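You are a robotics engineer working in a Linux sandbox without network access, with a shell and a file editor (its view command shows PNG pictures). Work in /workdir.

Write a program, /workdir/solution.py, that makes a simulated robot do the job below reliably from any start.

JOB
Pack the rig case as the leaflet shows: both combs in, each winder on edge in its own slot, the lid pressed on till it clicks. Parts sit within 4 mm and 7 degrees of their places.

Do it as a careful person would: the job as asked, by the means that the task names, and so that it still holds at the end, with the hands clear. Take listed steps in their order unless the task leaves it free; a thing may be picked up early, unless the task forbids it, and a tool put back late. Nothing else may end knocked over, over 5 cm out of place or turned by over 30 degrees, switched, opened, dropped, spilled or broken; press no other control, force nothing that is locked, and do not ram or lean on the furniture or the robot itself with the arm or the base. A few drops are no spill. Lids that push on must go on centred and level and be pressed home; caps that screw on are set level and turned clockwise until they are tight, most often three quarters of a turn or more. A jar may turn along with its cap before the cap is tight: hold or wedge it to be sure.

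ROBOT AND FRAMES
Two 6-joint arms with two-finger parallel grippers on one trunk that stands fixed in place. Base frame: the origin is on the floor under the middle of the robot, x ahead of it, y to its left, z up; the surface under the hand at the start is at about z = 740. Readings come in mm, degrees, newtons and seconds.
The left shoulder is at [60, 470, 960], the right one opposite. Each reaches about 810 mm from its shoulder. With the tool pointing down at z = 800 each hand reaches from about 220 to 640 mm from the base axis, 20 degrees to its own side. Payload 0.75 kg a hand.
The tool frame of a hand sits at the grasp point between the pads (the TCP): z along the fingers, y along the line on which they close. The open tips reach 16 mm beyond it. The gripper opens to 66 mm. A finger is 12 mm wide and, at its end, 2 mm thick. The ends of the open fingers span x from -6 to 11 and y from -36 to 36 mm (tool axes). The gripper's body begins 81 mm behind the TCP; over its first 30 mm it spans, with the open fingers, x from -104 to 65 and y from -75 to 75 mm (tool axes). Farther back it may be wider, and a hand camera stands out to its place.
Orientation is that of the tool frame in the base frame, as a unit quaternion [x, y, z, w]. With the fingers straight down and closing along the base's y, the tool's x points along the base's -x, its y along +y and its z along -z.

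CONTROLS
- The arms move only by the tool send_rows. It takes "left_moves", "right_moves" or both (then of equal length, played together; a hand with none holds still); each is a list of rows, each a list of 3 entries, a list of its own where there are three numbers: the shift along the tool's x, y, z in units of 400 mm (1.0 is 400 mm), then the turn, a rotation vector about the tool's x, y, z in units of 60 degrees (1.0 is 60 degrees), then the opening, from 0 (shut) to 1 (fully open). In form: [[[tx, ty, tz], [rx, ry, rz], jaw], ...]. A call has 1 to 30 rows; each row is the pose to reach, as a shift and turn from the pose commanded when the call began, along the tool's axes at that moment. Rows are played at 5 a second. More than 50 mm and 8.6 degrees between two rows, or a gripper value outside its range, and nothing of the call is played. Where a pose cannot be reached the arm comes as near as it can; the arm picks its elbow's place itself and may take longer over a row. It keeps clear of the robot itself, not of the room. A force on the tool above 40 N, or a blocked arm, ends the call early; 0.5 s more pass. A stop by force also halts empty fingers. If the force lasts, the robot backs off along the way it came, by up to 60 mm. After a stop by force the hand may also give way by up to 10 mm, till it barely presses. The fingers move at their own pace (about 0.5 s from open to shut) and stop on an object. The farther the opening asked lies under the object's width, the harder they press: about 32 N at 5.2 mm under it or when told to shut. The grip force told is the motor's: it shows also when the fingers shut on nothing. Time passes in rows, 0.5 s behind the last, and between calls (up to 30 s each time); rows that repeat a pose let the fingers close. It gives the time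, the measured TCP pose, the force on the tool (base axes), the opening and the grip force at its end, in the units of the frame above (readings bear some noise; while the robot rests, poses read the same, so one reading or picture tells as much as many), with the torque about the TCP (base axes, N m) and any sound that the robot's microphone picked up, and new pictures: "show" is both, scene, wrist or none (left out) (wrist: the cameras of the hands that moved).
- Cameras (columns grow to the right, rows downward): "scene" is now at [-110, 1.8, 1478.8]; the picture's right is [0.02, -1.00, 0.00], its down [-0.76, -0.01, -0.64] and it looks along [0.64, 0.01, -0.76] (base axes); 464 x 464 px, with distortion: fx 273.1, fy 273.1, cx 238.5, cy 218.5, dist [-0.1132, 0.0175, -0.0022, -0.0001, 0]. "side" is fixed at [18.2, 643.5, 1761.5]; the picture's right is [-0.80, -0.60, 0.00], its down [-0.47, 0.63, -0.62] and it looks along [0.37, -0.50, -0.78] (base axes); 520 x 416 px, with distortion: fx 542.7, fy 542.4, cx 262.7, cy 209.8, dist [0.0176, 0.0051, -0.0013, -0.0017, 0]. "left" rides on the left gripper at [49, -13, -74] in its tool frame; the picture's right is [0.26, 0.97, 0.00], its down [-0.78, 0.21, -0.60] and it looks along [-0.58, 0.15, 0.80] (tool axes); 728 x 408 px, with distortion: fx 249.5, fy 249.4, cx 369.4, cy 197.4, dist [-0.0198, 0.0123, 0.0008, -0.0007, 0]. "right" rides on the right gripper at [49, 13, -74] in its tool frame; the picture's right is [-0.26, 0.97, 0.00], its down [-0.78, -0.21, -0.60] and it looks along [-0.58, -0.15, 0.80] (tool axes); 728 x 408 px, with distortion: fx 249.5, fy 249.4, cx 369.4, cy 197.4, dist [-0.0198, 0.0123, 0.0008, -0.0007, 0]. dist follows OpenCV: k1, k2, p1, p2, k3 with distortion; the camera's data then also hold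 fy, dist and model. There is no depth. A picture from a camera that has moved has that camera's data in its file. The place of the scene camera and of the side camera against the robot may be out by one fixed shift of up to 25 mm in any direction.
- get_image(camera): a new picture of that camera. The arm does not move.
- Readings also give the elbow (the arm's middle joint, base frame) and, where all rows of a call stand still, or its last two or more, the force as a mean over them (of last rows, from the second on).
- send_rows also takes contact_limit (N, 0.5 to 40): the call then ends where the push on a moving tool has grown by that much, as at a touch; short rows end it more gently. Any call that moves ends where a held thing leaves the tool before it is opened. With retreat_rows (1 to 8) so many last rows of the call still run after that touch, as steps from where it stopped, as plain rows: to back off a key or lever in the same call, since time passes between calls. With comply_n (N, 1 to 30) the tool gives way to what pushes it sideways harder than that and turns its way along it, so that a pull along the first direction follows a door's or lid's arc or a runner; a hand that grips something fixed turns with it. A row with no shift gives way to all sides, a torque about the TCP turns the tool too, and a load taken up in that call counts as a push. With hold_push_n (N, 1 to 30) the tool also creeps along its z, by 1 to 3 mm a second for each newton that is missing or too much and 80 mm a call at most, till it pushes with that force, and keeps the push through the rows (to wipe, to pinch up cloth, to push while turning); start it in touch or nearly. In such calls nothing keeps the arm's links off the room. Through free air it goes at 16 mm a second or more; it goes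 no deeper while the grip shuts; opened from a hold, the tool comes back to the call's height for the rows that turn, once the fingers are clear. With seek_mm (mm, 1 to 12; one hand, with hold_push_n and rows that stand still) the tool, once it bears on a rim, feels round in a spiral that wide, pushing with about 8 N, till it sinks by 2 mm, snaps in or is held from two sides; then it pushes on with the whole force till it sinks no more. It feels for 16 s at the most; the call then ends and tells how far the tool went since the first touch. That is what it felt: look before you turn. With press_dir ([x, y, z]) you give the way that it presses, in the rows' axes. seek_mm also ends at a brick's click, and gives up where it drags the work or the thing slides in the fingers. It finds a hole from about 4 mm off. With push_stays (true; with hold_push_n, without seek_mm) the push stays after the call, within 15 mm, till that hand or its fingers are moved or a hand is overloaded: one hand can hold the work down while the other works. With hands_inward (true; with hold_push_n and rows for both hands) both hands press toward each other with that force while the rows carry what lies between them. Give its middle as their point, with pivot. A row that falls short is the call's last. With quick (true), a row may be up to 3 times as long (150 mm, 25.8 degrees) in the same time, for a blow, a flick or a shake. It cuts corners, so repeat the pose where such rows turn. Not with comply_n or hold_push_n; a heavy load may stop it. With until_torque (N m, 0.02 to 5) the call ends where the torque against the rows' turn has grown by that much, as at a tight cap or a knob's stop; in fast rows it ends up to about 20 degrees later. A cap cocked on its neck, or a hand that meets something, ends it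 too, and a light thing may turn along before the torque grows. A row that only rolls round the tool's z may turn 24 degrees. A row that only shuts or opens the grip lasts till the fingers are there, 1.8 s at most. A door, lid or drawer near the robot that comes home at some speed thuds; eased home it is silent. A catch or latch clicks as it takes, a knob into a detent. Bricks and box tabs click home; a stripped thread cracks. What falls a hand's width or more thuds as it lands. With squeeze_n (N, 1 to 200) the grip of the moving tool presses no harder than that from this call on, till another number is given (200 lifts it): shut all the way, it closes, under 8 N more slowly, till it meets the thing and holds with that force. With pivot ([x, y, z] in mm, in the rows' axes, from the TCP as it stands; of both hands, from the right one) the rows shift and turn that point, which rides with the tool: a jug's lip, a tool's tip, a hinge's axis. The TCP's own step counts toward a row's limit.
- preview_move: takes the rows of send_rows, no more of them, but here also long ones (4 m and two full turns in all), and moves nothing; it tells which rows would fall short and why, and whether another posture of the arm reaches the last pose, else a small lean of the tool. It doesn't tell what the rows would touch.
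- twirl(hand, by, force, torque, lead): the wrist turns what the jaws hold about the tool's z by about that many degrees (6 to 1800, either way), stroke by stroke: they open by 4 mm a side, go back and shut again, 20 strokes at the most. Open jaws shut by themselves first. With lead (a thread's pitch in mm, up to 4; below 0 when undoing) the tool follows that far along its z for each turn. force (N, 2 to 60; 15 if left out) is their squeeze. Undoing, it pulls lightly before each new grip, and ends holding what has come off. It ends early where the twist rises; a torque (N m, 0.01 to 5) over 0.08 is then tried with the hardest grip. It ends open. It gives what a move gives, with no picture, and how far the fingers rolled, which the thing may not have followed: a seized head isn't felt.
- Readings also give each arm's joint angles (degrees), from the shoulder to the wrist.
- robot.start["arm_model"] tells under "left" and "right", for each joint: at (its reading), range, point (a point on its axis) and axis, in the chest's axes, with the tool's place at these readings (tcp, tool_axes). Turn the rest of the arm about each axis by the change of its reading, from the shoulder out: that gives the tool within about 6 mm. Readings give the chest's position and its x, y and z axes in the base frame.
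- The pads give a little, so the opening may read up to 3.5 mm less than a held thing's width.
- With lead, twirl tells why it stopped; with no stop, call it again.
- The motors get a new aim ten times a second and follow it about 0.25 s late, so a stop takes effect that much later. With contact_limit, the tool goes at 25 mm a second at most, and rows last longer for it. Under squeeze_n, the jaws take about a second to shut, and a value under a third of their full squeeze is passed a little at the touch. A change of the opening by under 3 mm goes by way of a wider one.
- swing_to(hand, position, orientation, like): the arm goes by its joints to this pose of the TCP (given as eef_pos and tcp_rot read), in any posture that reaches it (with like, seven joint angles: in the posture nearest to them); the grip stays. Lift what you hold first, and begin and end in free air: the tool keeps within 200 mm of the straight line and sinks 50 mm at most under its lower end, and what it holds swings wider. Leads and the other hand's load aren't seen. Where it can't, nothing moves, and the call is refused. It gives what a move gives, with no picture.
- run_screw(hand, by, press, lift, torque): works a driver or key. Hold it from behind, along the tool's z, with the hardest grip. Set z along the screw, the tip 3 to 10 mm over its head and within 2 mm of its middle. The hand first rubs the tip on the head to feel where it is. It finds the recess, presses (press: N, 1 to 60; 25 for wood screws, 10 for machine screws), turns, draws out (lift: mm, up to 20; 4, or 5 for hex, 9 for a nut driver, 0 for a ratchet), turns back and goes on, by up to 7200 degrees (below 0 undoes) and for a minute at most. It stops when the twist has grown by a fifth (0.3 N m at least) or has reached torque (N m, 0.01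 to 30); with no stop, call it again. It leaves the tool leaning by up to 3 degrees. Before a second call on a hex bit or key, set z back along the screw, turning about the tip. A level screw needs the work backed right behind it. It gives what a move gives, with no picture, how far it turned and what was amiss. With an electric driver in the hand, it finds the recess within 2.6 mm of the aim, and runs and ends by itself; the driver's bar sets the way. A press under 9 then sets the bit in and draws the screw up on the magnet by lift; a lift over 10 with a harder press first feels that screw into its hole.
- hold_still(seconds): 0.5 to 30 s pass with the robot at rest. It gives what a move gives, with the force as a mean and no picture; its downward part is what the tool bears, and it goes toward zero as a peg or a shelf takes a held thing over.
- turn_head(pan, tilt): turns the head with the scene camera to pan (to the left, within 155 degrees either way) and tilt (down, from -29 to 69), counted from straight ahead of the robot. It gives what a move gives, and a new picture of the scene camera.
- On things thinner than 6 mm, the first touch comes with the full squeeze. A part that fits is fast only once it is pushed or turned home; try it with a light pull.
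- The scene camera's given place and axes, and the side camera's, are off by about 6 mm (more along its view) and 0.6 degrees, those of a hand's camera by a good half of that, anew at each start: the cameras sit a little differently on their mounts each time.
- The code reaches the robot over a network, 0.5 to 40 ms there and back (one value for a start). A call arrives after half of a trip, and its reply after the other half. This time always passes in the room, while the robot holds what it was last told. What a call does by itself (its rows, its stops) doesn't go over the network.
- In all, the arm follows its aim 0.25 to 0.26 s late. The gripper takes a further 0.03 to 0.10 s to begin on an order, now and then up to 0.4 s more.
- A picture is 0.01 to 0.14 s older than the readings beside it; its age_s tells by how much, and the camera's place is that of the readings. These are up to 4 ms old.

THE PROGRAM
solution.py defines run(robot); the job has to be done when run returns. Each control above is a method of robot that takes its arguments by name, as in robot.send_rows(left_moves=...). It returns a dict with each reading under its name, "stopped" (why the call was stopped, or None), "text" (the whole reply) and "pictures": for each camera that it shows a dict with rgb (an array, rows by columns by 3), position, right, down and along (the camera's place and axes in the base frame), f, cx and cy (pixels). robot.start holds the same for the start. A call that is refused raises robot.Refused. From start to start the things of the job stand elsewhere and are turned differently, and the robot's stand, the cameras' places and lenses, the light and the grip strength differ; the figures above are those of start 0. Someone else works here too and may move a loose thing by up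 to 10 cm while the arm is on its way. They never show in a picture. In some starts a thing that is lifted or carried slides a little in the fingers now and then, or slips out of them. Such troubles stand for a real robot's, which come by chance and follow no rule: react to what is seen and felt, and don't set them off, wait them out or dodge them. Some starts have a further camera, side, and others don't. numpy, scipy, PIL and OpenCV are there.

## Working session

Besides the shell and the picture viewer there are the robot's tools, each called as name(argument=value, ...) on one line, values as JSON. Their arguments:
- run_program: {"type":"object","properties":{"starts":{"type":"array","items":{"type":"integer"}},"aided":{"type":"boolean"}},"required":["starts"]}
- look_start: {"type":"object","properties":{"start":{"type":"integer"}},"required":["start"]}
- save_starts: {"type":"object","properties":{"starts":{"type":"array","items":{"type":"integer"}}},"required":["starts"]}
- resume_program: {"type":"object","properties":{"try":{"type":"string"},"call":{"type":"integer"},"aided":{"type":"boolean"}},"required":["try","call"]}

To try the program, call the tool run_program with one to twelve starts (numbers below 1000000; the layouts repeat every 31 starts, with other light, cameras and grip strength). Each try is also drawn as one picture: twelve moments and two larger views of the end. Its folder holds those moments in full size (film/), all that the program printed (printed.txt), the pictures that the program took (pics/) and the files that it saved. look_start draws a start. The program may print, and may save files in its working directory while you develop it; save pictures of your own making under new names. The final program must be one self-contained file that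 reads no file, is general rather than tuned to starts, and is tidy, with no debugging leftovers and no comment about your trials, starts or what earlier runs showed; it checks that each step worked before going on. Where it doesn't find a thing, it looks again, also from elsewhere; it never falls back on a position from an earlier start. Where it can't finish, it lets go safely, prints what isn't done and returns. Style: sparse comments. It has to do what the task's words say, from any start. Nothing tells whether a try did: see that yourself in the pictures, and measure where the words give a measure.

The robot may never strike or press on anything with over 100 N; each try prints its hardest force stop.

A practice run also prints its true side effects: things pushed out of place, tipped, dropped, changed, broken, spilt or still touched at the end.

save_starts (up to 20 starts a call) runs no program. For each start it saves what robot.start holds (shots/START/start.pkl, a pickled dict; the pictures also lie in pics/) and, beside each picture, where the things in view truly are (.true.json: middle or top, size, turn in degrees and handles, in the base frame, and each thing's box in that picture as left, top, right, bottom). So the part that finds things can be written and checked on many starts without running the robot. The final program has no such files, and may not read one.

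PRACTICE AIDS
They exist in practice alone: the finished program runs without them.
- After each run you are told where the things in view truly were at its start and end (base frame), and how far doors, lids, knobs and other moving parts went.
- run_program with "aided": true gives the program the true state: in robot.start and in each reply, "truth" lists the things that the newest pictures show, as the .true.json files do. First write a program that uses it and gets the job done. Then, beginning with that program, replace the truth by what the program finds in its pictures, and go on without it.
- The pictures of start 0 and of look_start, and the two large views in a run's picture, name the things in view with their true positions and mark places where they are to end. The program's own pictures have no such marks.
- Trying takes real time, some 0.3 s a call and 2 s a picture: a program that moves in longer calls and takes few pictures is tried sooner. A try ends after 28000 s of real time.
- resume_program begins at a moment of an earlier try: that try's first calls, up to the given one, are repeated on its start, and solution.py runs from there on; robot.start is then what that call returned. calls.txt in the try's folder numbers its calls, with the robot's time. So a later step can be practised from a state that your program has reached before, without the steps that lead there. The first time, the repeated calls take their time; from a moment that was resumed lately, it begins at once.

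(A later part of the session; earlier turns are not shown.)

```bash
cd /workdir && cat src/h_plan.py
```

```text
# ---------------------------------------------------------------- choosing a grasp

Plan = collections.namedtuple('Plan', 'cost arm face grasp span held purpose goal')
HOVER = 55.


def girth(thing, face):
    """Half the width between the fingers and half the height, for a grasp from that face."""
    return thing.handle[[2, 1] if face % 2 else [1, 2]]


def grasps(thing, face):
    """Tool poses in the part's frame that take it from that face, and their costs."""
    length, top = thing.handle[0], girth(thing, face)[1]
    offsets = [-39, -13, 13, 39] if thing.kind == 'comb' else [x for x in range(-48, 49, 12) if abs(x) < length - 12]
    tools, costs = [], []
    for flip, pitch, offset, shallow in itertools.product((0, 180), range(-48, 49, 8), offsets, (0, 4)):
        lowest = (TIP - PAD)[2] * np.cos(pitch * DEG) + 5 * abs(np.sin(pitch * DEG))
        height = max(top - 7, lowest + 1.2 - top) + shallow
        if height - lowest < top - 6:
            tools.append(turn(EX, 90 * face) @ turn(EZ, flip) @ pose((offset, 0, height)) @ DOWN
                         @ turn(EY, pitch) @ pose(-PAD))
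            wanted = .55 * length * np.sign(pitch + .1) * (face % 2)
            costs.append(((pitch - 20) / 24) ** 2 + ((offset - wanted) / (18 if thing.winder else 12)) ** 2 + shallow)
    return np.array(tools), np.array(costs)


def pick_costs(arm, thing, T, face, tools, terrain):
    """For each grasp the cheapest way to make it, askew if the arm is too short for a square one."""
    width, top = girth(thing, face)
    U = turn(EX, 90 * face)
    pads = np.tile(np.eye(4), (len(tools), 1, 1))
    pads[:, :3, 3] = tools[:, :3] @ np.r_[PAD, 1]
    best, made, spans = np.full(len(tools), np.inf), tools.copy(), np.zeros(len(tools))
    skews = [(((roll * width / 10) ** 2 / min(top, 12) + (yaw / 6) ** 2), roll, yaw)
             for roll in range(-30, 31, 5) for yaw in range(-40, 41, 8) if width * abs(np.sin(roll * DEG)) < .35 * top]
    for penalty, roll, yaw in sorted(skews):
        lift = (width + 5) * abs(np.sin(roll * DEG)) * (top < 10)
        span = (2 * width + 10 * abs(np.sin(yaw * DEG))) / np.cos(yaw * DEG)
        local = pads @ U @ pose(lift * EZ) @ turn(EZ, yaw) @ turn(EX, roll) @ inv(U) @ np.linalg.inv(pads) @ tools
        world = T @ local
        cost = penalty + np.maximum(arm.strain(world), arm.strain(shifted(world, HOVER * EZ)) / 2)
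        hopeful = np.flatnonzero(cost < best)
        cost[hopeful] += terrain.crowding(world[hopeful], span + 10)
        better = cost < best
        best[better], made[better], spans[better] = cost[better], local[better], span
    return best, made, spans


def goal_costs(arm, thing, face, tools, goals, penalties, terrain=None):
    """For each grasp the cheapest of the part's goal poses, and its cost."""
    world = goals[:, None] @ tools
    cost = penalties[:, None] + np.maximum(arm.strain(world), arm.strain(shifted(world, HOVER * EZ)) / 2)
    cost[world[..., 2, 2] > -.4] = np.inf
    if terrain:
        cost[np.isfinite(cost)] += terrain.crowding(world[np.isfinite(cost)], 2 * girth(thing, face)[0] + 6)
    return cost.min(0), goals[cost.argmin(0)]


def homes(thing):
    """The part's packed poses with their costs; a winder may go into its slot leaning a little."""
    foot, scale = -thing.half[2] * EZ * .5, 3 if thing.winder else .8
    options = [(like, (lean / scale) ** 2) for lean in range(-12, 13, 2)
               for like in thing.likes(thing.home @ about(foot, turn(EX, lean)))]
    return tuple(np.array(column) for column in zip(*options))


def free_spots(thing, face, terrain):
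    """Poses with that face up on empty parts of the board."""
    stance = turn(EZ, 90) @ turn(EX, -90 * face)
    hull = apply(stance, thing.hull)
    places = np.c_[lattice((-145, -330), (95, 330), (15, 30)), np.full(17 * 23, -hull[:, 2].min())]
    free = terrain.height(places[:, None] + hull, 20).max(1) < 1
    free &= terrain.height(places[:, None] + 1.2 * hull).min(1) > -1
    return np.array([pose(place) @ turn(EZ, yaw) @ stance for place in places[free] for yaw in (0, 180)]).reshape(-1, 4, 4)


def plan_move(cell, thing, giver=None):
    """The best next move for a part: home, or first onto the board, into the other hand, or along the table."""
    terrain, plans = cell.terrain(thing), []
    face = thing.face(EZ - EY * giver.side if giver else EZ)
    upright = face % 2 == 0 if thing.winder else face == 0
    tools, base = grasps(thing, face)
    spots = free_spots(thing, face, terrain)
    onward = norm(spots[:, :3, 3] - thing.pose[:3, 3]) / 300
    routes = []
    if upright:
        routes.append(('home', *homes(thing), terrain))
        onward += np.min([(arm.strain(spots[:, None] @ tools) + base + goal_costs(arm, thing, face, tools, *routes[0][1:])[0])
                         .min(1) for arm in cell.arms], 0)
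    if len(spots) and (upright or giver):
        routes.append(('aside', spots, onward + 5, None))
    for arm in cell.arms:
        if arm is giver:
            continue
        cost, made, spans = pick_costs(arm, thing, thing.pose, face, tools, terrain)
        if giver:
            points = apply(inv(giver.tool) @ thing.pose @ made, np.vstack([finger_points(2 * girth(thing, face)[0] + 16),
                                                                          HOUSING_POINTS]))
            cost += np.maximum(10 - hand_distance(points, giver.width + 10).min(1), 0) ** 2
        for purpose, *route in routes or [('pass', *pass_poses(cell, arm, thing, face), terrain)]:
            ending, goals = goal_costs(arm, thing, face, tools, *route)
            k = np.argmin(base + cost + ending)
            plans.append(Plan(base[k] + cost[k] + ending[k], arm, face, made[k], spans[k], tools[k], purpose, goals[k]))
    if not giver and girth(thing, face)[1] < 10 and cheapest(plans).cost > 20:
        plans += drag_plans(cell, thing, face, terrain)
    best = cheapest(plans)
    if best.cost > 150:
        raise Setback('no grasp in reach')
    return best


def pass_poses(cell, arm, thing, face):
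    """Poses between the arms in which the face in the hand looks toward this arm and the next one toward the other."""
    place = pose((*apply(arm.stand, 390 * EX)[:2], 85)) @ turn(EX, -45 * arm.side)
    goals = np.array([place @ turn(EZ, yaw) @ turn(EX, -90 * face) for yaw in (0, 180)])
    top_offered = goals[:, 2, 2] > 0
    return goals, np.where(top_offered, 0, 2 if thing.winder or face == 2 else 40)


def drag_plans(cell, thing, face, terrain):
    """Ways to slide a flat part under a fingertip to where it can be grasped."""
    (tools, base), top = grasps(thing, face), girth(thing, face)[1]
    level = turn(EZ, heading(thing.pose[:3, 0])) @ turn(EX, -90 * face)
    core = apply(thing.pose, thing.hull * (1 - 2 / thing.half))
    for dx, dy in itertools.product((-25, -12, -8, 0, 10, 20, 35), (0, -40, 40, -100, 100, -170, 170, -250, 250)):
        goal = shifted(level, thing.pose[:3, 3] + (dx, dy, 0))
        ground = terrain.height(apply(goal, thing.hull))
        goal[2, 3] = ground.max() + top
        offset = gap(thing.pose, goal)[:3]
        free = terrain.depth(core + np.linspace(0, (dx, dy, 0), 30)[:, None], 0).max() < terrain.depth(core, 0) + 1
        if free and np.ptp(ground) < 1 and TABLE_EDGE + 13 < goal[0, 3] < 205 and abs(goal[1, 3]) < 410 - thing.half[0]:
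            cost = min((pick_costs(arm, thing, goal, face, tools, terrain)[0] + base).min() for arm in cell.arms)
            ahead = thing.pose[:3, 0] * thing.half[0] * np.clip(offset @ thing.pose[:3, 0] / 300, -.35, .35)
            effort, arm, tool = plan_touch(cell, terrain, thing.pose[:3, 3] + ahead + top * EZ, -10 * EZ, offset - 10 * EZ)
            grasp = inv(thing.pose) @ tool
            yield Plan(8 + norm(offset) / 50 + cost + effort / 2, arm, face, grasp, 0, grasp, 'drag', goal)


def plan_aside(cell, arm):
    """A free place on the board for what the hand holds."""
    thing, terrain = arm.load, cell.terrain()
    face = thing.face(-arm.tool[:3, 2])
    spots = free_spots(thing, face, terrain)
    way = norm(spots[:, :3, 3] - thing.pose[:3, 3]) / 100 - 2 * spots[:, :3, 0] @ thing.pose[:3, 0]
    cost = way + arm.strain(spots @ inv(arm.grip))
    if not np.isfinite(cost).any():
        raise Setback('no free place in reach')
    return spots[cost.argmin()]


def plan_touch(cell, terrain, spot, *ways):
    """The cost, the arm and the pose of its shut fingers on a point, from where they can push these ways."""
    options = []
    for arm in cell.arms:
        tools = arm.leanings(spot) @ DOWN @ pose(-TIP)
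        tools[:, :3, 3] += tools[:, :3, 0] * np.clip(30 * tools[:, 2, :1], -5, 5)
        cost = sum(arm.strain(shifted(tools, way)) for way in (HOVER * EZ, *ways)) + 8 * (1 + tools[:, 2, 2])
        cost += terrain.crowding(shifted(tools, 2 * EZ), 0) + 4 * abs(tools[:, 2, 1]) + .5 * (arm in cell.parked)
        options.append((cost.min(), arm, tools[cost.argmin()]))
    return cheapest(options)
```

```bash
cd /workdir && cat src/i_pack.py src/j_run.py
```

```text
# ---------------------------------------------------------------- picking and placing

def approach(cell, thing, giver=None):
    """Brings a hand over the part and looks, until the part is seen to lie as planned."""
    for round_ in range(4):
        plan, before = plan_move(cell, thing, giver), thing.pose
        normal = (thing.pose @ turn(EX, 90 * plan.face))[:3, 2]
        plan.arm.jaw = 2 * girth(thing, plan.face)[0] + 30 if giver else WIDE
        cell.transit(plan.arm, shifted(thing.pose @ plan.grasp, HOVER * normal))
        view = cell.look(plan.arm)
        if not cell.follow(view, thing, spread([4, 4, 2], [2.5, 2.5, 4])):
            thing.pose = thing.pose if giver else None
            raise Setback('not where it was')
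        if not (round_ or giver) and strike_missing(cell, Chart(view), thing):
            take_stock(cell)
        elif max(apart(before, thing.pose)) < 6:
            return plan
    raise Setback('does not lie still')


def drag(cell, thing, plan):
    arm, tool, offset = plan.arm, thing.pose @ plan.grasp, gap(thing.pose, plan.goal)[:3]
    cell.set_jaw(arm, 0)
    cell.glide(arm, shifted(tool, 12 * EZ), pace=.2)
    note('touch', thing, arm.tool @ inv(plan.grasp))
    cell.glide(arm, *(shifted(tool, way) for way in (-10 * EZ, offset - 10 * EZ, offset + 50 * EZ)), pace=.12)
    thing.pose, arm.jaw = plan.goal, WIDE
    if not cell.follow(cell.look(arm), thing, spread([6, 6, 2], [3, 3, 6])):
        thing.pose = None
        raise Setback('did not slide as meant')
    note('dragged', thing, plan.goal)


def pick(cell, thing, plan, giver=None):
    """Takes the part from where it lies, or from the other hand."""
    arm, width, terrain = plan.arm, 2 * girth(thing, plan.face)[0], cell.terrain(thing)
    normal, tool = (thing.pose @ turn(EX, 90 * plan.face))[:3, 2], thing.pose @ plan.grasp
    arm.jaw = plan.span + min((16, 13, 10, 7), key=lambda room: terrain.crowding(tool, plan.span + room) - room / 4)
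    cell.glide(arm, shifted(tool, 20 * normal), pace=.2)
    for step, height in enumerate((12, 4, 0, 0)):
        if step == 2 and not cell.follow(cell.look(arm), thing, spread(1.5, 2)):
            raise Setback('not seen between the fingers')
        pad = apply(arm.tool, PAD)
        miss = apply(thing.pose @ plan.grasp, PAD) + height * normal - pad
        if norm(miss) > 1.2:
            cell.nudge(arm, miss, pad)
    note('grasp', thing, arm.tool @ inv(plan.grasp))
    cell.set_jaw(arm, 0)
    if not width - 5 < arm.width < plan.span + 4:
        raise Setback('the fingers missed it')
    arm.load, arm.grip = thing, inv(plan.held)
    if giver:
        giver.load = None
        cell.set_jaw(giver, giver.width + 12)
        cell.withdraw(giver, 55)
        cell.park(giver)
    else:
        cell.glide(arm, shifted(arm.tool, (52 - apply(thing.pose, thing.hull)[:, 2].min()) * EZ), pace=.3)
    cell.follow_load(arm, cell.look(arm))


def observe(cell, arm, homing):
    """Corrects the load's pose and, on its way home, that of the case and of the comb that takes it."""
    view, base = cell.look(arm), arm.load.base
    if homing:
        cell.follow_case(view)
        if base is not cell.case:
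            cell.follow(view, base, spread([.4, .4, .1], [.05, .05, .2]))
        cell.follow_load(arm, view)


def lower(cell, arm, goal, rims):
    """Brings the load over the pose goal() and feels it down past rims at these heights; tells if it got past."""
    thing, top, bottom = arm.load, max(rims, default=0), min(rims, default=0)

    def miss():
        return apply(goal() @ inv(thing.pose), thing.foot) - thing.foot

    observe(cell, arm, rims)
    for height in (16, 11, 7):
        cell.glide(arm, shifted(goal(), (top + height) * EZ) @ inv(arm.grip), pace=.2)
        note('aligned', thing, goal())
        if not rims or abs(gap(thing.pose, goal())[5]) < (1 if thing.winder else .3) * DEG:
            break
    observe(cell, arm, rims)
    held_up = wiggles = 0
    for _ in range(36):
        offset = miss()
        height = -offset[2]
        blocked = held_up > 3 and arm.force[2] > 3 or held_up > 10
        note('p %.1f f %.1f w %d' % (held_up, arm.force[2], wiggles), thing, goal())
        if height < .8 or blocked and (wiggles == 3 or not rims or height < (7 if thing.winder else 3)):
            break
        if blocked:
            wiggles, step = wiggles + 1, 1
            cell.wiggle(arm, 1.5 + 1.5 * wiggles, step)
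            observe(cell, arm, rims)
        else:
            wary = norm(offset[:2] * [1, .5 if thing.winder else 1]) > .5 and any(0 < height - rim < 5 for rim in rims)
            step = 1.5 if wary else min(3.5 if height > bottom - 2 else 5, height + .5)
            gain = np.interp(norm(offset[:2]), (1, 4), (.55, .8))
            cell.nudge(arm, np.r_[np.clip(gain * offset[:2], -3, 3), -step], thing.foot)
        held_up = max(.85 * held_up + step - (height + miss()[2]), 0)
    return not rims or -miss()[2] < bottom - 2.5


def place(cell, arm, goal, homing):
    """Sets the load down at a pose, lets go, and looks where it came to lie."""
    thing = arm.load
    base = thing.base if homing else cell.case
    seat = inv(base.pose) @ goal
    cell.transit(arm, shifted(goal, 50 * EZ) @ inv(arm.grip))
    for _ in range(2):
        if lower(cell, arm, lambda: base.pose @ seat, RIMS[thing.kind] if homing else ()):
            break
        cell.glide(arm, shifted(goal, 45 * EZ) @ inv(arm.grip))
    else:
        raise Setback('does not go in')
    let_go(cell, arm)
    if not cell.follow(cell.look(arm), thing, spread([2, 2, 3], 3)):
        thing.pose = None
        raise Setback('not where it was set down')
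    note('released', thing, goal)


def let_go(cell, arm):
    arm.load = None
    if not arm.jaw:
        cell.set_jaw(arm, arm.width + 10)
    cell.withdraw(arm)
    arm.jaw = WIDE


def pack(cell, thing):
    """Brings a part to its place, by way of the other hand or the board where one grasp will not do."""
    for _ in range(6):
        plan = approach(cell, thing)
        if plan.purpose == 'drag':
            drag(cell, thing, plan)
            continue
        pick(cell, thing, plan)
        if plan.purpose == 'pass':
            giver = plan.arm
            cell.transit(giver, plan.goal @ inv(giver.grip))
            cell.follow_load(giver, cell.look(giver))
            plan = approach(cell, thing, giver)
            pick(cell, thing, plan, giver)
        place(cell, plan.arm, plan.goal, plan.purpose == 'home')
        if plan.purpose == 'home':
            break
    if not (thing.check_seat() or audit(cell, [thing])):
        raise Setback('does not sit right')


def recover(cell):
    """Takes the hands clear of the work, setting down on the board what they hold."""
    for arm in sorted(set(cell.arms) - cell.parked, key=lambda arm: bool(arm.load)):
        arm.mishaps.append(arm.q)
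        with contextlib.suppress(Setback):
            if arm.load:
                cell.withdraw(arm, 30)
                place(cell, arm, plan_aside(cell, arm), False)
                continue
        with contextlib.suppress(Setback):
            let_go(cell, arm)


def press_lid(cell):
    """Presses beside the handle with shut fingers until the lid clicks."""
    spot = cell.lid.pose[:3, 3] + [-22, 0, 0]
    _, arm, tool = plan_touch(cell, cell.terrain(), spot, -50 * EZ)
    cell.transit(arm, shifted(tool, 45 * EZ))
    cell.set_jaw(arm, 0)
    cell.glide(arm, shifted(tool, 14 * EZ), pace=.2)
    for _ in range(25):
        cell.shift(arm, np.outer([2, 4], -EZ))
        note('press %.1f %s' % (arm.force[2], np.round(apply(arm.tool, TIP) - spot, 1)))
        if arm.force[2] > (20 if cell.clicked else 33):
            break
    cell.withdraw(arm, 55)
    if not cell.clicked:
        raise Setback('no click')


# ---------------------------------------------------------------- the job

TRIES = 8
SURVEY = [(0, 70), (-140, 110), (-110, 290), (100, 290), (120, 110)]


def calibrate(cell, arm):
    """Looks over this arm's half of the board until it is known where its hand truly is; gives the charts."""
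    for distance in (250, 220, 290):
        views = [cell.inspect(np.array([x, y * arm.side, 0.]), distance, [arm]) for x, y in SURVEY]
        if all(view.located for view in views[-3:]) and arm.mount_share > .75:
            arm.calibrated = True
            return [Chart(view) for view in views if view.located]
        arm.forget()
    raise Setback(f'the {arm.name} hand cannot make out the board')


def give_seats(cell, order):
    for comb, (kind, y) in zip(cell.combs, BAY.items()):
        comb.base, comb.seat = cell.case, pose((0, y, CASE_FLOOR + comb.half[2]))
        for winder in cell.winders:
            if winder.kind == kind:
                x, z = (order[kind].index(winder.colour) - 2) * SLOT_PITCH, COMB_BASE - comb.half[2] + winder.half[2]
                winder.base, winder.seat = comb, pose((x, 0, z)) @ turn(EZ, 90)
    cell.lid.base, cell.lid.seat = cell.case, pose((CASE_FLANGE + cell.lid.half[2]) * EZ) @ turn(EZ, 90)


def prepare(cell):
    for arm in cell.arms:
        cell.swing(arm, cell.PARK)
        cell.parked.add(arm)
    chart, stand = overview(cell)
    charts = [chart]
    find_leaflet(cell, chart)
    for arm in cell.arms:
        arm.stand = stand
        charts += calibrate(cell, arm)
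    give_seats(cell, read_leaflet(cell))
    take_stock(cell, charts)
    if all(comb.pose is not None for comb in cell.combs):
        cell.combs[0].pose, cell.combs[1].pose = sorted((comb.pose for comb in cell.combs), key=lambda T: -T[1, 3])


def next_part(cell, tries):
    """The leaflet's order; within a step the far slots come first, as the hand leans over the near ones."""
    steps = ['comb', *BAY, 'lid']
    return min((thing for thing in cell.things if not thing.packed), default=cell.lid,
               key=lambda thing: (steps.index(thing.kind), tries[thing] // 3, -thing.seat[0, 3]))


def work(cell):
    tries, checked = collections.Counter(), False
    while not (cell.clicked and cell.lid.packed):
        thing = next_part(cell, tries)
        tries[thing] += 1
        if tries[thing] > TRIES:
            raise Setback(f'gave up on the {thing.name}')
        try:
            if any(part.pose is None for part in cell.things):
                take_stock(cell)
            if thing.pose is None:
                raise Setback('not found')
            if thing is cell.lid:
                checked = checked or audit(cell, cell.winders)
                if checked:
                    close_case(cell)
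            elif not thing.packed and (tries[thing] == 1 or audit(cell, uppermost(cell))):
                checked = False
                pack(cell, thing)
        except Setback as trouble:
            print(f'{thing.name}: {trouble}')
            recover(cell)


def uppermost(cell):
    """The packed parts that carry no other."""
    packed = [thing for thing in cell.things if thing.packed]
    return [thing for thing in packed if all(other.base is not thing for other in packed)]


def close_case(cell):
    if not cell.lid.check_seat():
        cell.clicked = False
        pack(cell, cell.lid)
    press_lid(cell)
    audit(cell, [cell.lid])


def run(robot):
    cell = Cell(robot)
    try:
        prepare(cell)
        work(cell)
    except Setback as trouble:
        left_out = ', '.join(thing.name for thing in cell.things if not thing.packed)
        print(f'Stopped: {trouble}. Not in place: {left_out or "nothing"}. The lid is not pressed home.')
    else:
        print('The case is packed and its lid has clicked.')
    for arm in cell.arms:
        with contextlib.suppress(Setback):
            cell.park(arm)
```

```bash
cd /workdir && cat src/d_kit.py src/f_cell.py
```

```text
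# ---------------------------------------------------------------- the kit

COLOURS = ('red', 'orange', 'yellow', 'green', 'blue')
TABLE_HEIGHT = 740.
TABLE_EDGE = -225.
BOARD_THICKNESS = 12.
BAY = {'long': 45.65, 'short': -68.85}
SLOT_PITCH = 26.
CASE_FLOOR, CASE_FLANGE, CASE_RIM = 4., 18., 24.
COMB_BASE = 3.
PLAY = np.array([1.3, 1.4, .15, .08 * DEG, .08 * DEG, .6 * DEG])
RIMS = {'comb': (20, 12), 'long': (17, 14), 'short': (14,), 'lid': (6,)}
SHEET = Shape([box((0, 2), (-210, 210), (0, 297), 'paper')], 2.)
SHEET_LEAN = pose(4 * EZ) @ turn(EY, 29)
STRIPES = {'long': (-134, -61), 'short': (-187, -143)}
FIRST_STRIPE, STRIPE_PITCH = 35., 15.4


def board_shape():
    """The board with its racks and stops; its origin lies under the middle of the case."""
    boxes = [box((TABLE_EDGE, 700), (-650, 750), (-40, -BOARD_THICKNESS), 'table'),
             box((-185, 135), (-390, 390), (-.4, 0), 'board'),
             box((-184.9, 134.9), (-389.9, 389.9), (-BOARD_THICKNESS, -.4), 'block')]
    for s in SIDES:
        boxes += [box((-25 + s * 155.3, -25 + s * 154.1), (-385.3, 385.3), (-.1, .02), 'line'),
                  box((-180.3, 130.3), (s * 385.3, s * 384.1), (-.1, .02), 'line'),
                  box((-44.8, 44.8), (s * 116.6, s * 124.5), (0, 7.7), 'block')]
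        boxes += [box((s * 73.5, s * 81.4), (y - 19.9, y + 19.9), (0, 7.7), 'block') for y in (-80, 80)]
        boxes += [box((x + 46 * k + s * 6.2, x + 46 * k + s * 13.7), (y - 21.8, y + 21.8), (0, 7.7), 'block')
                  for k in range(5) for x, y in ((-125, 312.5), (-91, 190.2))]
    return Shape(boxes)


def case_shape():
    boxes = [box((-70, 70), (-113, 113), (0, CASE_FLOOR), 'mat'), box((-71, 71), (-25, -22), (0, 20), 'case')]
    for s in SIDES:
        boxes += [box((s * 72.3, s * 70), (-115.2, 115.2), (0, CASE_RIM), 'case'),
                  box((-72.3, 72.3), (s * 115.2, s * 113), (0, CASE_RIM), 'case'),
                  box((s * 76.45, s * 71), (-119.5, 119.5), (15, 17.7), 'case'),
                  box((-76.45, 76.45), (s * 119.5, s * 114), (15, 17.7), 'case')]
        boxes += [box((s * 70, s * 64.05), (y + t * 15.5, y + t * 18.5), (1, 15.9), 'rib')
                  for t in SIDES for y in BAY.values()]
    return Shape(boxes)


def winder_shape(half, colour):
    rails = [box((-half, half), (-4.45, 4.45), (s * 15, s * 6.8), colour) for s in SIDES]
    return Shape(rails + [box((3.3 - half, half - 3.3), (-4.45, 4.45), (-6.8, 6.8), colour)], 1.)


def comb_shape():
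    ends = [-69.4] + [k * SLOT_PITCH + s * 5.55 for k in range(-2, 3) for s in SIDES] + [69.4]
    teeth = [box(ends[i:i + 2], (-14.85, 14.85), (-5.6, 8.2), 'comb') for i in range(0, 12, 2)]
    return Shape(teeth + [box((-69.4, 69.4), (-14.85, 14.85), (-8.5, -5.6), 'comb')], 1.)


def lid_shape():
    boxes = [box((s * 43.9, s * 34.7), (-4.5, 4.5), (-1.5, 15.5), 'blue') for s in SIDES]
    boxes += [box((-44.5, 44.5), (-5.75, 5.75), (15.5, 23.2), 'blue'),
              box((-119.8, 119.8), (-76.5, 76.5), (-25, -1.5), 'pane')]
    for s in SIDES:
        boxes += [box((-117.3, 117.3), (s * 74.05, s * 74), (-25, -5), 'pane'),
                  box((s * 117.35, s * 117.3), (-74, 74), (-25, -5), 'pane')]
    return Shape(boxes, 1.)


def leaflet_shape():
    """Steps that cover the leaning leaflet; the origin is the middle of its foot."""
    return Shape([box((12 * k, 200), (-212, 212), (0, 24 * (k + 1)), 'paper') for k in range(11)], 50.)


class Thing:
    """A loose part: x runs along it, z is up when it stands as it is packed."""

    def __init__(self, kind, colour):
        self.kind, self.colour = kind, colour
        self.winder = kind in BAY
        self.name = f'{kind} {colour} winder' if self.winder else kind
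        if self.winder:
            self.shape = winder_shape(64.64 if kind == 'long' else 41.2, colour)
        else:
            self.shape = {'comb': comb_shape, 'lid': lid_shape, 'case': case_shape}[kind]()
        self.half = -self.shape.extent[0]
        self.handle = self.shape.hi[2] if kind == 'lid' else self.half
        self.hull = lattice(*self.shape.extent, (8, 12, 50))
        painted = self.shape.paint == PAINT[colour]
        self.patch = lattice(self.shape.lo[painted].min(0), self.shape.hi[painted].max(0))
        self.pose = self.base = self.seat = None
        self.packed = False

    @property
    def body(self):
        return self.shape, self.pose

    @property
    def home(self):
        return self.base.pose @ self.seat if self.base else np.eye(4)

    @property
    def foot(self):
        return apply(self.pose, -self.half[2] * np.sign(self.pose[2, 2]) * EZ)

    def face(self, up=EZ):
        """Which long face looks most toward `up`, in quarter turns about x from the top."""
        return int(np.argmax([(self.pose @ turn(EX, 90 * k))[:3, 2] @ up for k in range(4)]))

    def likes(self, T):
        """The poses in which the part looks as it does at T."""
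        turns = [np.eye(4), turn(EZ, 180)] + [turn(EX, 180), turn(EY, 180)] * self.winder
        return T @ np.array(turns)

    def check_seat(self):
        """Notes and tells whether the part was last seen in its place."""
        self.packed = False
        if self.pose is not None and self.base.pose is not None:
            self.pose = min(self.likes(self.pose), key=lambda like: apart(like, self.home)[1])
            mm, degrees = ([2.6, 3.6, 3.5], 4.5) if self.winder else (2.5, 2)
            self.packed = norm(gap(self.home, self.pose)[:3] / mm) < 1 and apart(self.pose, self.home)[1] < degrees
        return self.packed


class Terrain:
    """A height map of bodies, one cell a millimetre."""

    CORNER, CELLS = np.array([-320, -620]), np.array([760, 1240])

    def __init__(self, bodies):
        heights = np.full(self.CELLS, -BOARD_THICKNESS, np.float32)
        boxes = [apply(T, lattice(lo, hi)) for shape, T in bodies for lo, hi in zip(shape.lo, shape.hi)]
        for corners in sorted(boxes, key=lambda c: c[:, 2].max()):
            hull = cv2.convexHull(np.round(corners[:, :2] - self.CORNER)[:, ::-1].astype(np.int32))
            cv2.fillConvexPoly(heights, hull, corners[:, 2].max())
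        self.maps = {0: heights}

    def height(self, points, radius=0):
        if radius not in self.maps:
            self.maps[radius] = cv2.dilate(self.maps[0], disc(radius))
        cells = np.clip(points[..., :2] - self.CORNER + .5, 0, self.CELLS - 1).astype(int)
        return self.maps[radius][cells[..., 0], cells[..., 1]]

    def depth(self, points, radius, above=0.):
        """How deep the points reach into the terrain, were it wider by `radius` and higher by `above`."""
        return np.maximum((self.height(points, radius) + above - points[..., 2]).max(-1), 0)

    def crowding(self, tools, width):
        """A cost for each tool pose that grows as the hand comes close to things."""
        fingers, housing = apply(tools, finger_points(width)), apply(tools, HOUSING_POINTS)
        return (4 * self.depth(fingers, 1) + .3 * np.minimum(self.depth(fingers, 4), 8)
                + 4 * self.depth(housing, 8, 6) + .15 * np.minimum(self.depth(housing, 16, 16), 20))


# ---------------------------------------------------------------- moving and looking

class Cell:
    """The robot and what it knows of the table, in the frame of the board."""

    PARK = np.array([0, 0, 88, 0, 75, 0]) * DEG

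    def __init__(self, robot):
        self.robot = robot
        self.arms = [Arm(robot.start, name) for name in ('left', 'right')]
        self.board, self.case = (board_shape(), np.eye(4)), Thing('case', 'case')
        self.case.pose = np.eye(4)
        self.leaflet = (leaflet_shape(), pose((160, 0, -BOARD_THICKNESS)))
        self.combs = [Thing('comb', 'comb') for _ in BAY]
        self.winders = [Thing(kind, colour) for kind in BAY for colour in COLOURS]
        self.lid = Thing('lid', 'blue')
        self.things = self.combs + self.winders + [self.lid]
        self.parked = set()
        self.clicked = False

    def other(self, arm):
        return self.arms[arm is self.arms[0]]

    def bodies(self, *without):
        return [self.board] + [t.body for t in [self.case] + self.things if t.pose is not None and t not in without]

    def terrain(self, *without):
        return Terrain(self.bodies(*without, *(arm.load for arm in self.arms)) + [self.leaflet])

    def call(self, control, **arguments):
        try:
            reply = control(**arguments)
        except self.robot.Refused as refusal:
            raise Setback(str(refusal)) from refusal
        self.clicked |= any(sound in str(reply.get('heard')) for sound in ('snap', 'click'))
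        for arm in self.arms:
            arm.read(reply)
            if arm.load:
                arm.load.pose = arm.tool @ arm.grip
        return reply

    def conclude(self, arm, reply, aim):
        trouble = reply['stopped'] or arm.astray(aim) and 'the arm fell short'
        arm.aim = arm.q.copy() if trouble else aim
        arm.in_step &= not trouble
        for hand in self.arms:
            if hand.load and hand.width < 4:
                hand.load.pose = None
                hand.load, trouble = None, 'slipped out of the fingers'
        if trouble:
            raise Setback(trouble)

    def swing(self, arm, q):
        """Moves by an absolute order, after which the commanded pose is known exactly."""
        T, arm.way = arm.kin.forward(q), np.sign(q - arm.q)
        reply = self.call(self.robot.swing_to, hand=arm.name, position=T[:3, 3].tolist(),
                          orientation=Rotation.from_matrix(T[:3, :3]).as_quat().tolist())
        arm.in_step = True
        self.conclude(arm, reply, q)

    def play(self, arm, aims, **options):
        for chunk in np.array_split(aims, (len(aims) + 20) // 21):
            reply = self.call(self.robot.send_rows, **{arm.name + '_moves': arm.rows(chunk)}, **options)
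            self.conclude(arm, reply, chunk[-1])
        return reply

    def move(self, arm, postures, pace=.8):
        before = arm.q
        self.play(arm, arm.aims(arm.paced(postures, pace)))
        arm.learn_lag(before, .25)

    def glide(self, arm, *tools, pace=.25):
        """Moves the tool through these poses along straight lines."""
        self.move(arm, [q for a, b in zip((arm.tool, *tools), tools) for q in arm.line(a, b)], pace)

    def shift(self, arm, shifts):
        """Shifts the command without turning it; the arm follows such rows more exactly."""
        aim, q, start = arm.aim, arm.q, arm.kin.forward(arm.aim)
        aims = arm.kin.inverse(np.array([shifted(start, offset) for offset in shifts]))
        if not (aims[:, 1] < arm.kin.limits[1, 1]).all():
            raise Setback('out of reach')
        self.play(arm, aims)
        asked, turned = arm.aim - aim, arm.q - q
        arm.way = np.clip(arm.way + (asked - turned) / arm.FRICTION + turned * (asked * turned > 0) / (.1 * DEG), -1, 1)

    def nudge(self, arm, offset, point):
        rows = int(np.clip(norm(offset) / 2, 2, 10))
        self.shift(arm, np.linspace(0, arm.shift_for(np.asarray(offset), point), rows + 1)[1:])

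    def wiggle(self, arm, radius, sink):
        phase = np.arange(1, 21) / 20
        size = radius * np.minimum(phase / .75, (1 - phase) / .25)
        self.shift(arm, np.c_[size * np.cos(21 * phase), size * np.sin(21 * phase), -sink * phase])

    def set_jaw(self, arm, width):
        arm.jaw = float(np.clip(width, 0, WIDE))
        self.play(arm, [arm.aim])

    def withdraw(self, arm, height=45):
        """Draws the open fingers up in their own plane."""
        across = arm.tool[:3, 1]
        self.glide(arm, shifted(arm.tool, height * unit(EZ - across * across[2])), pace=.3)

    def travel(self, arm, goal):
        """Moves by the joints to a posture, on the flattest arc that clears the table's things."""
        if not arm.in_step:
            self.swing(arm, arm.q - np.array([0, 4, 0, 0, 0, 0]) * DEG)
        terrain, outline = self.terrain(), arm.outline()
        share = np.linspace(0, 1, int(np.clip(2 * arm.strides(arm.q, goal), 4, 24)))[:, None]
        arcs = []
        for height in (0, 2, 5, 9, 14, 20):
            bump = np.sin(np.pi * share).clip(0) ** .7 * height * DEG * np.array([0, -1.5, 1, 0, .3, 0])
            path = arm.q + share * (goal - arm.q) + bump
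            depth = terrain.depth(apply(np.array([arm.tool_at(q) for q in path]), outline), 16, 20)
            arcs.append((10 * (depth - np.interp(share[:, 0], (0, 1), depth[[0, -1]])).max() + height, path))
        self.move(arm, cheapest(arcs)[1][1:])

    def park(self, arm):
        if arm not in self.parked:
            self.travel(arm, np.r_[self.PARK[:5], np.clip(arm.q[5], -2, 2)])
            self.parked.add(arm)

    def transit(self, arm, tool):
        """Brings the tool over the table; the other arm makes way unless it holds something."""
        goal = arm.joints(tool)
        if not self.other(arm).load:
            self.park(self.other(arm))
        self.parked.discard(arm)
        self.travel(arm, goal)

    def inspect(self, target, distance, arms, spent=(), toward=EZ):
        """Looks at a point from as near `toward` as is handy, and from none of the places `spent`."""
        terrain, options = self.terrain(), []
        for arm in arms:
            eyes = arm.leanings(target) @ pose(distance * EZ)
            tools = eyes @ DOWN @ turn(EY, 16) @ pose(-arm.mount[:3, 3])
            way = np.nan_to_num(abs(arm.rough_joints(tools) - arm.q)).max(1)
            cost = arm.strain(tools) + 16 * (1 - eyes[:, :3, 2] @ toward) + way / 2 + (arm in self.parked)
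            cost += terrain.depth(apply(tools, arm.outline()), 16, 30)
            cost += sum(4 * np.exp(-(norm(eyes[:, :3, 3] - place) / 60) ** 2) for place in spent)
            options.append((cost.min(), arm, tools[cost.argmin()]))
        cost, arm, tool = cheapest(options)
        if cost > 40:
            raise Setback('no view of that place')
        arm.jaw = WIDE
        self.transit(arm, tool)
        return self.look(arm)

    def look(self, arm):
        """Takes a picture with the hand's camera and corrects the arm's estimate by it."""
        view = View(self.play(arm, [arm.aim], show='wrist')['pictures'][arm.name])
        if not arm.calibrated:
            arm.find_mount(view)
        view.pose = arm.tool @ arm.mount
        for hand in self.arms:
            for hull in finger_hulls(hand.width) + list(HAND_CORNERS.reshape(-1, 8, 3)) * (hand is not arm):
                view.hide(apply(hand.tool, hull))
        fixed, loose = self.bodies()[:2], self.bodies()[2:]
        for doubt in (0, 30):
            view.pose, H, prior = arm.camera_prior(doubt)
            fit = view.locate(fixed, loose, prior, wide=np.trace(prior) > 6)
            view.located = fit.share > .55 and fit.matched > 40
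            if view.located:
                arm.absorb(H, prior, fit)
                break
        view.pose = arm.tool @ arm.mount
        if arm.load:
            arm.load.pose = arm.tool @ arm.grip
        return view

    def follow(self, view, thing, cov):
        """Corrects a part's pose by a picture; tells whether the part was there."""
        others = self.bodies(thing)
        fit = view.track(thing.body, others, cov)
        if thing.colour in COLOURS:
            offset, unexplained = view.slide(thing, fit.pose, others)
            if unexplained > 15:
                return False
            if norm(offset) > 3:
                fit = view.track((thing.shape, fit.pose @ pose(offset)), others, cov)
        elif thing.kind == 'comb' and not thing.packed and fit.share < .85:
            rivals = [fit.pose @ T for T in (pose(SLOT_PITCH * EX), pose(-SLOT_PITCH * EX), turn(EX, 180))]
            fit = max([fit] + [view.track((thing.shape, T), others, cov) for T in rivals],
                      key=lambda rival: rival.evidence * (1.2 if rival is fit else 1))
        found = fit.share > .5 and fit.matched > 20
        if found:
            thing.pose = fit.pose
        return found

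    def follow_case(self, view):
        """Corrects the case and the combs in it, within the play that their stops leave them."""
        for thing in [self.case] + [comb for comb in self.combs if comb.packed]:
            self.follow(view, thing, np.diag((.6 * PLAY) ** 2))
            thing.pose = nudged(thing.home, np.clip(gap(thing.home, thing.pose), -PLAY, PLAY))

    def confirm(self, view, thing):
        """Tells whether a picture shows the part right down in its place."""
        play = ([2, .7, .2], [.5, .3, 1]) if thing.winder else ([.6, .6, .2], [.1, .1, .4])
        fit = view.track((thing.shape, thing.home), self.bodies(thing), spread(*play, thing.home))
        note('confirm %s %d %.2f' % (thing.name, fit.matched, fit.share))
        if fit.share > .7 and fit.matched > 30:
            thing.pose = fit.pose
            return thing.check_seat()
        return False

    def follow_load(self, arm, view):
        L = lever(arm.load.pose[:3, 3] - apply(arm.tool, PAD))
        for scale in (1, 9):
            if self.follow(view, arm.load, scale * L @ spread([2, .3, 2], [.8, 3, 1], arm.tool) @ L.T):
                arm.grip = inv(arm.tool) @ arm.load.pose
                return
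        raise Setback('not seen in the hand')
```

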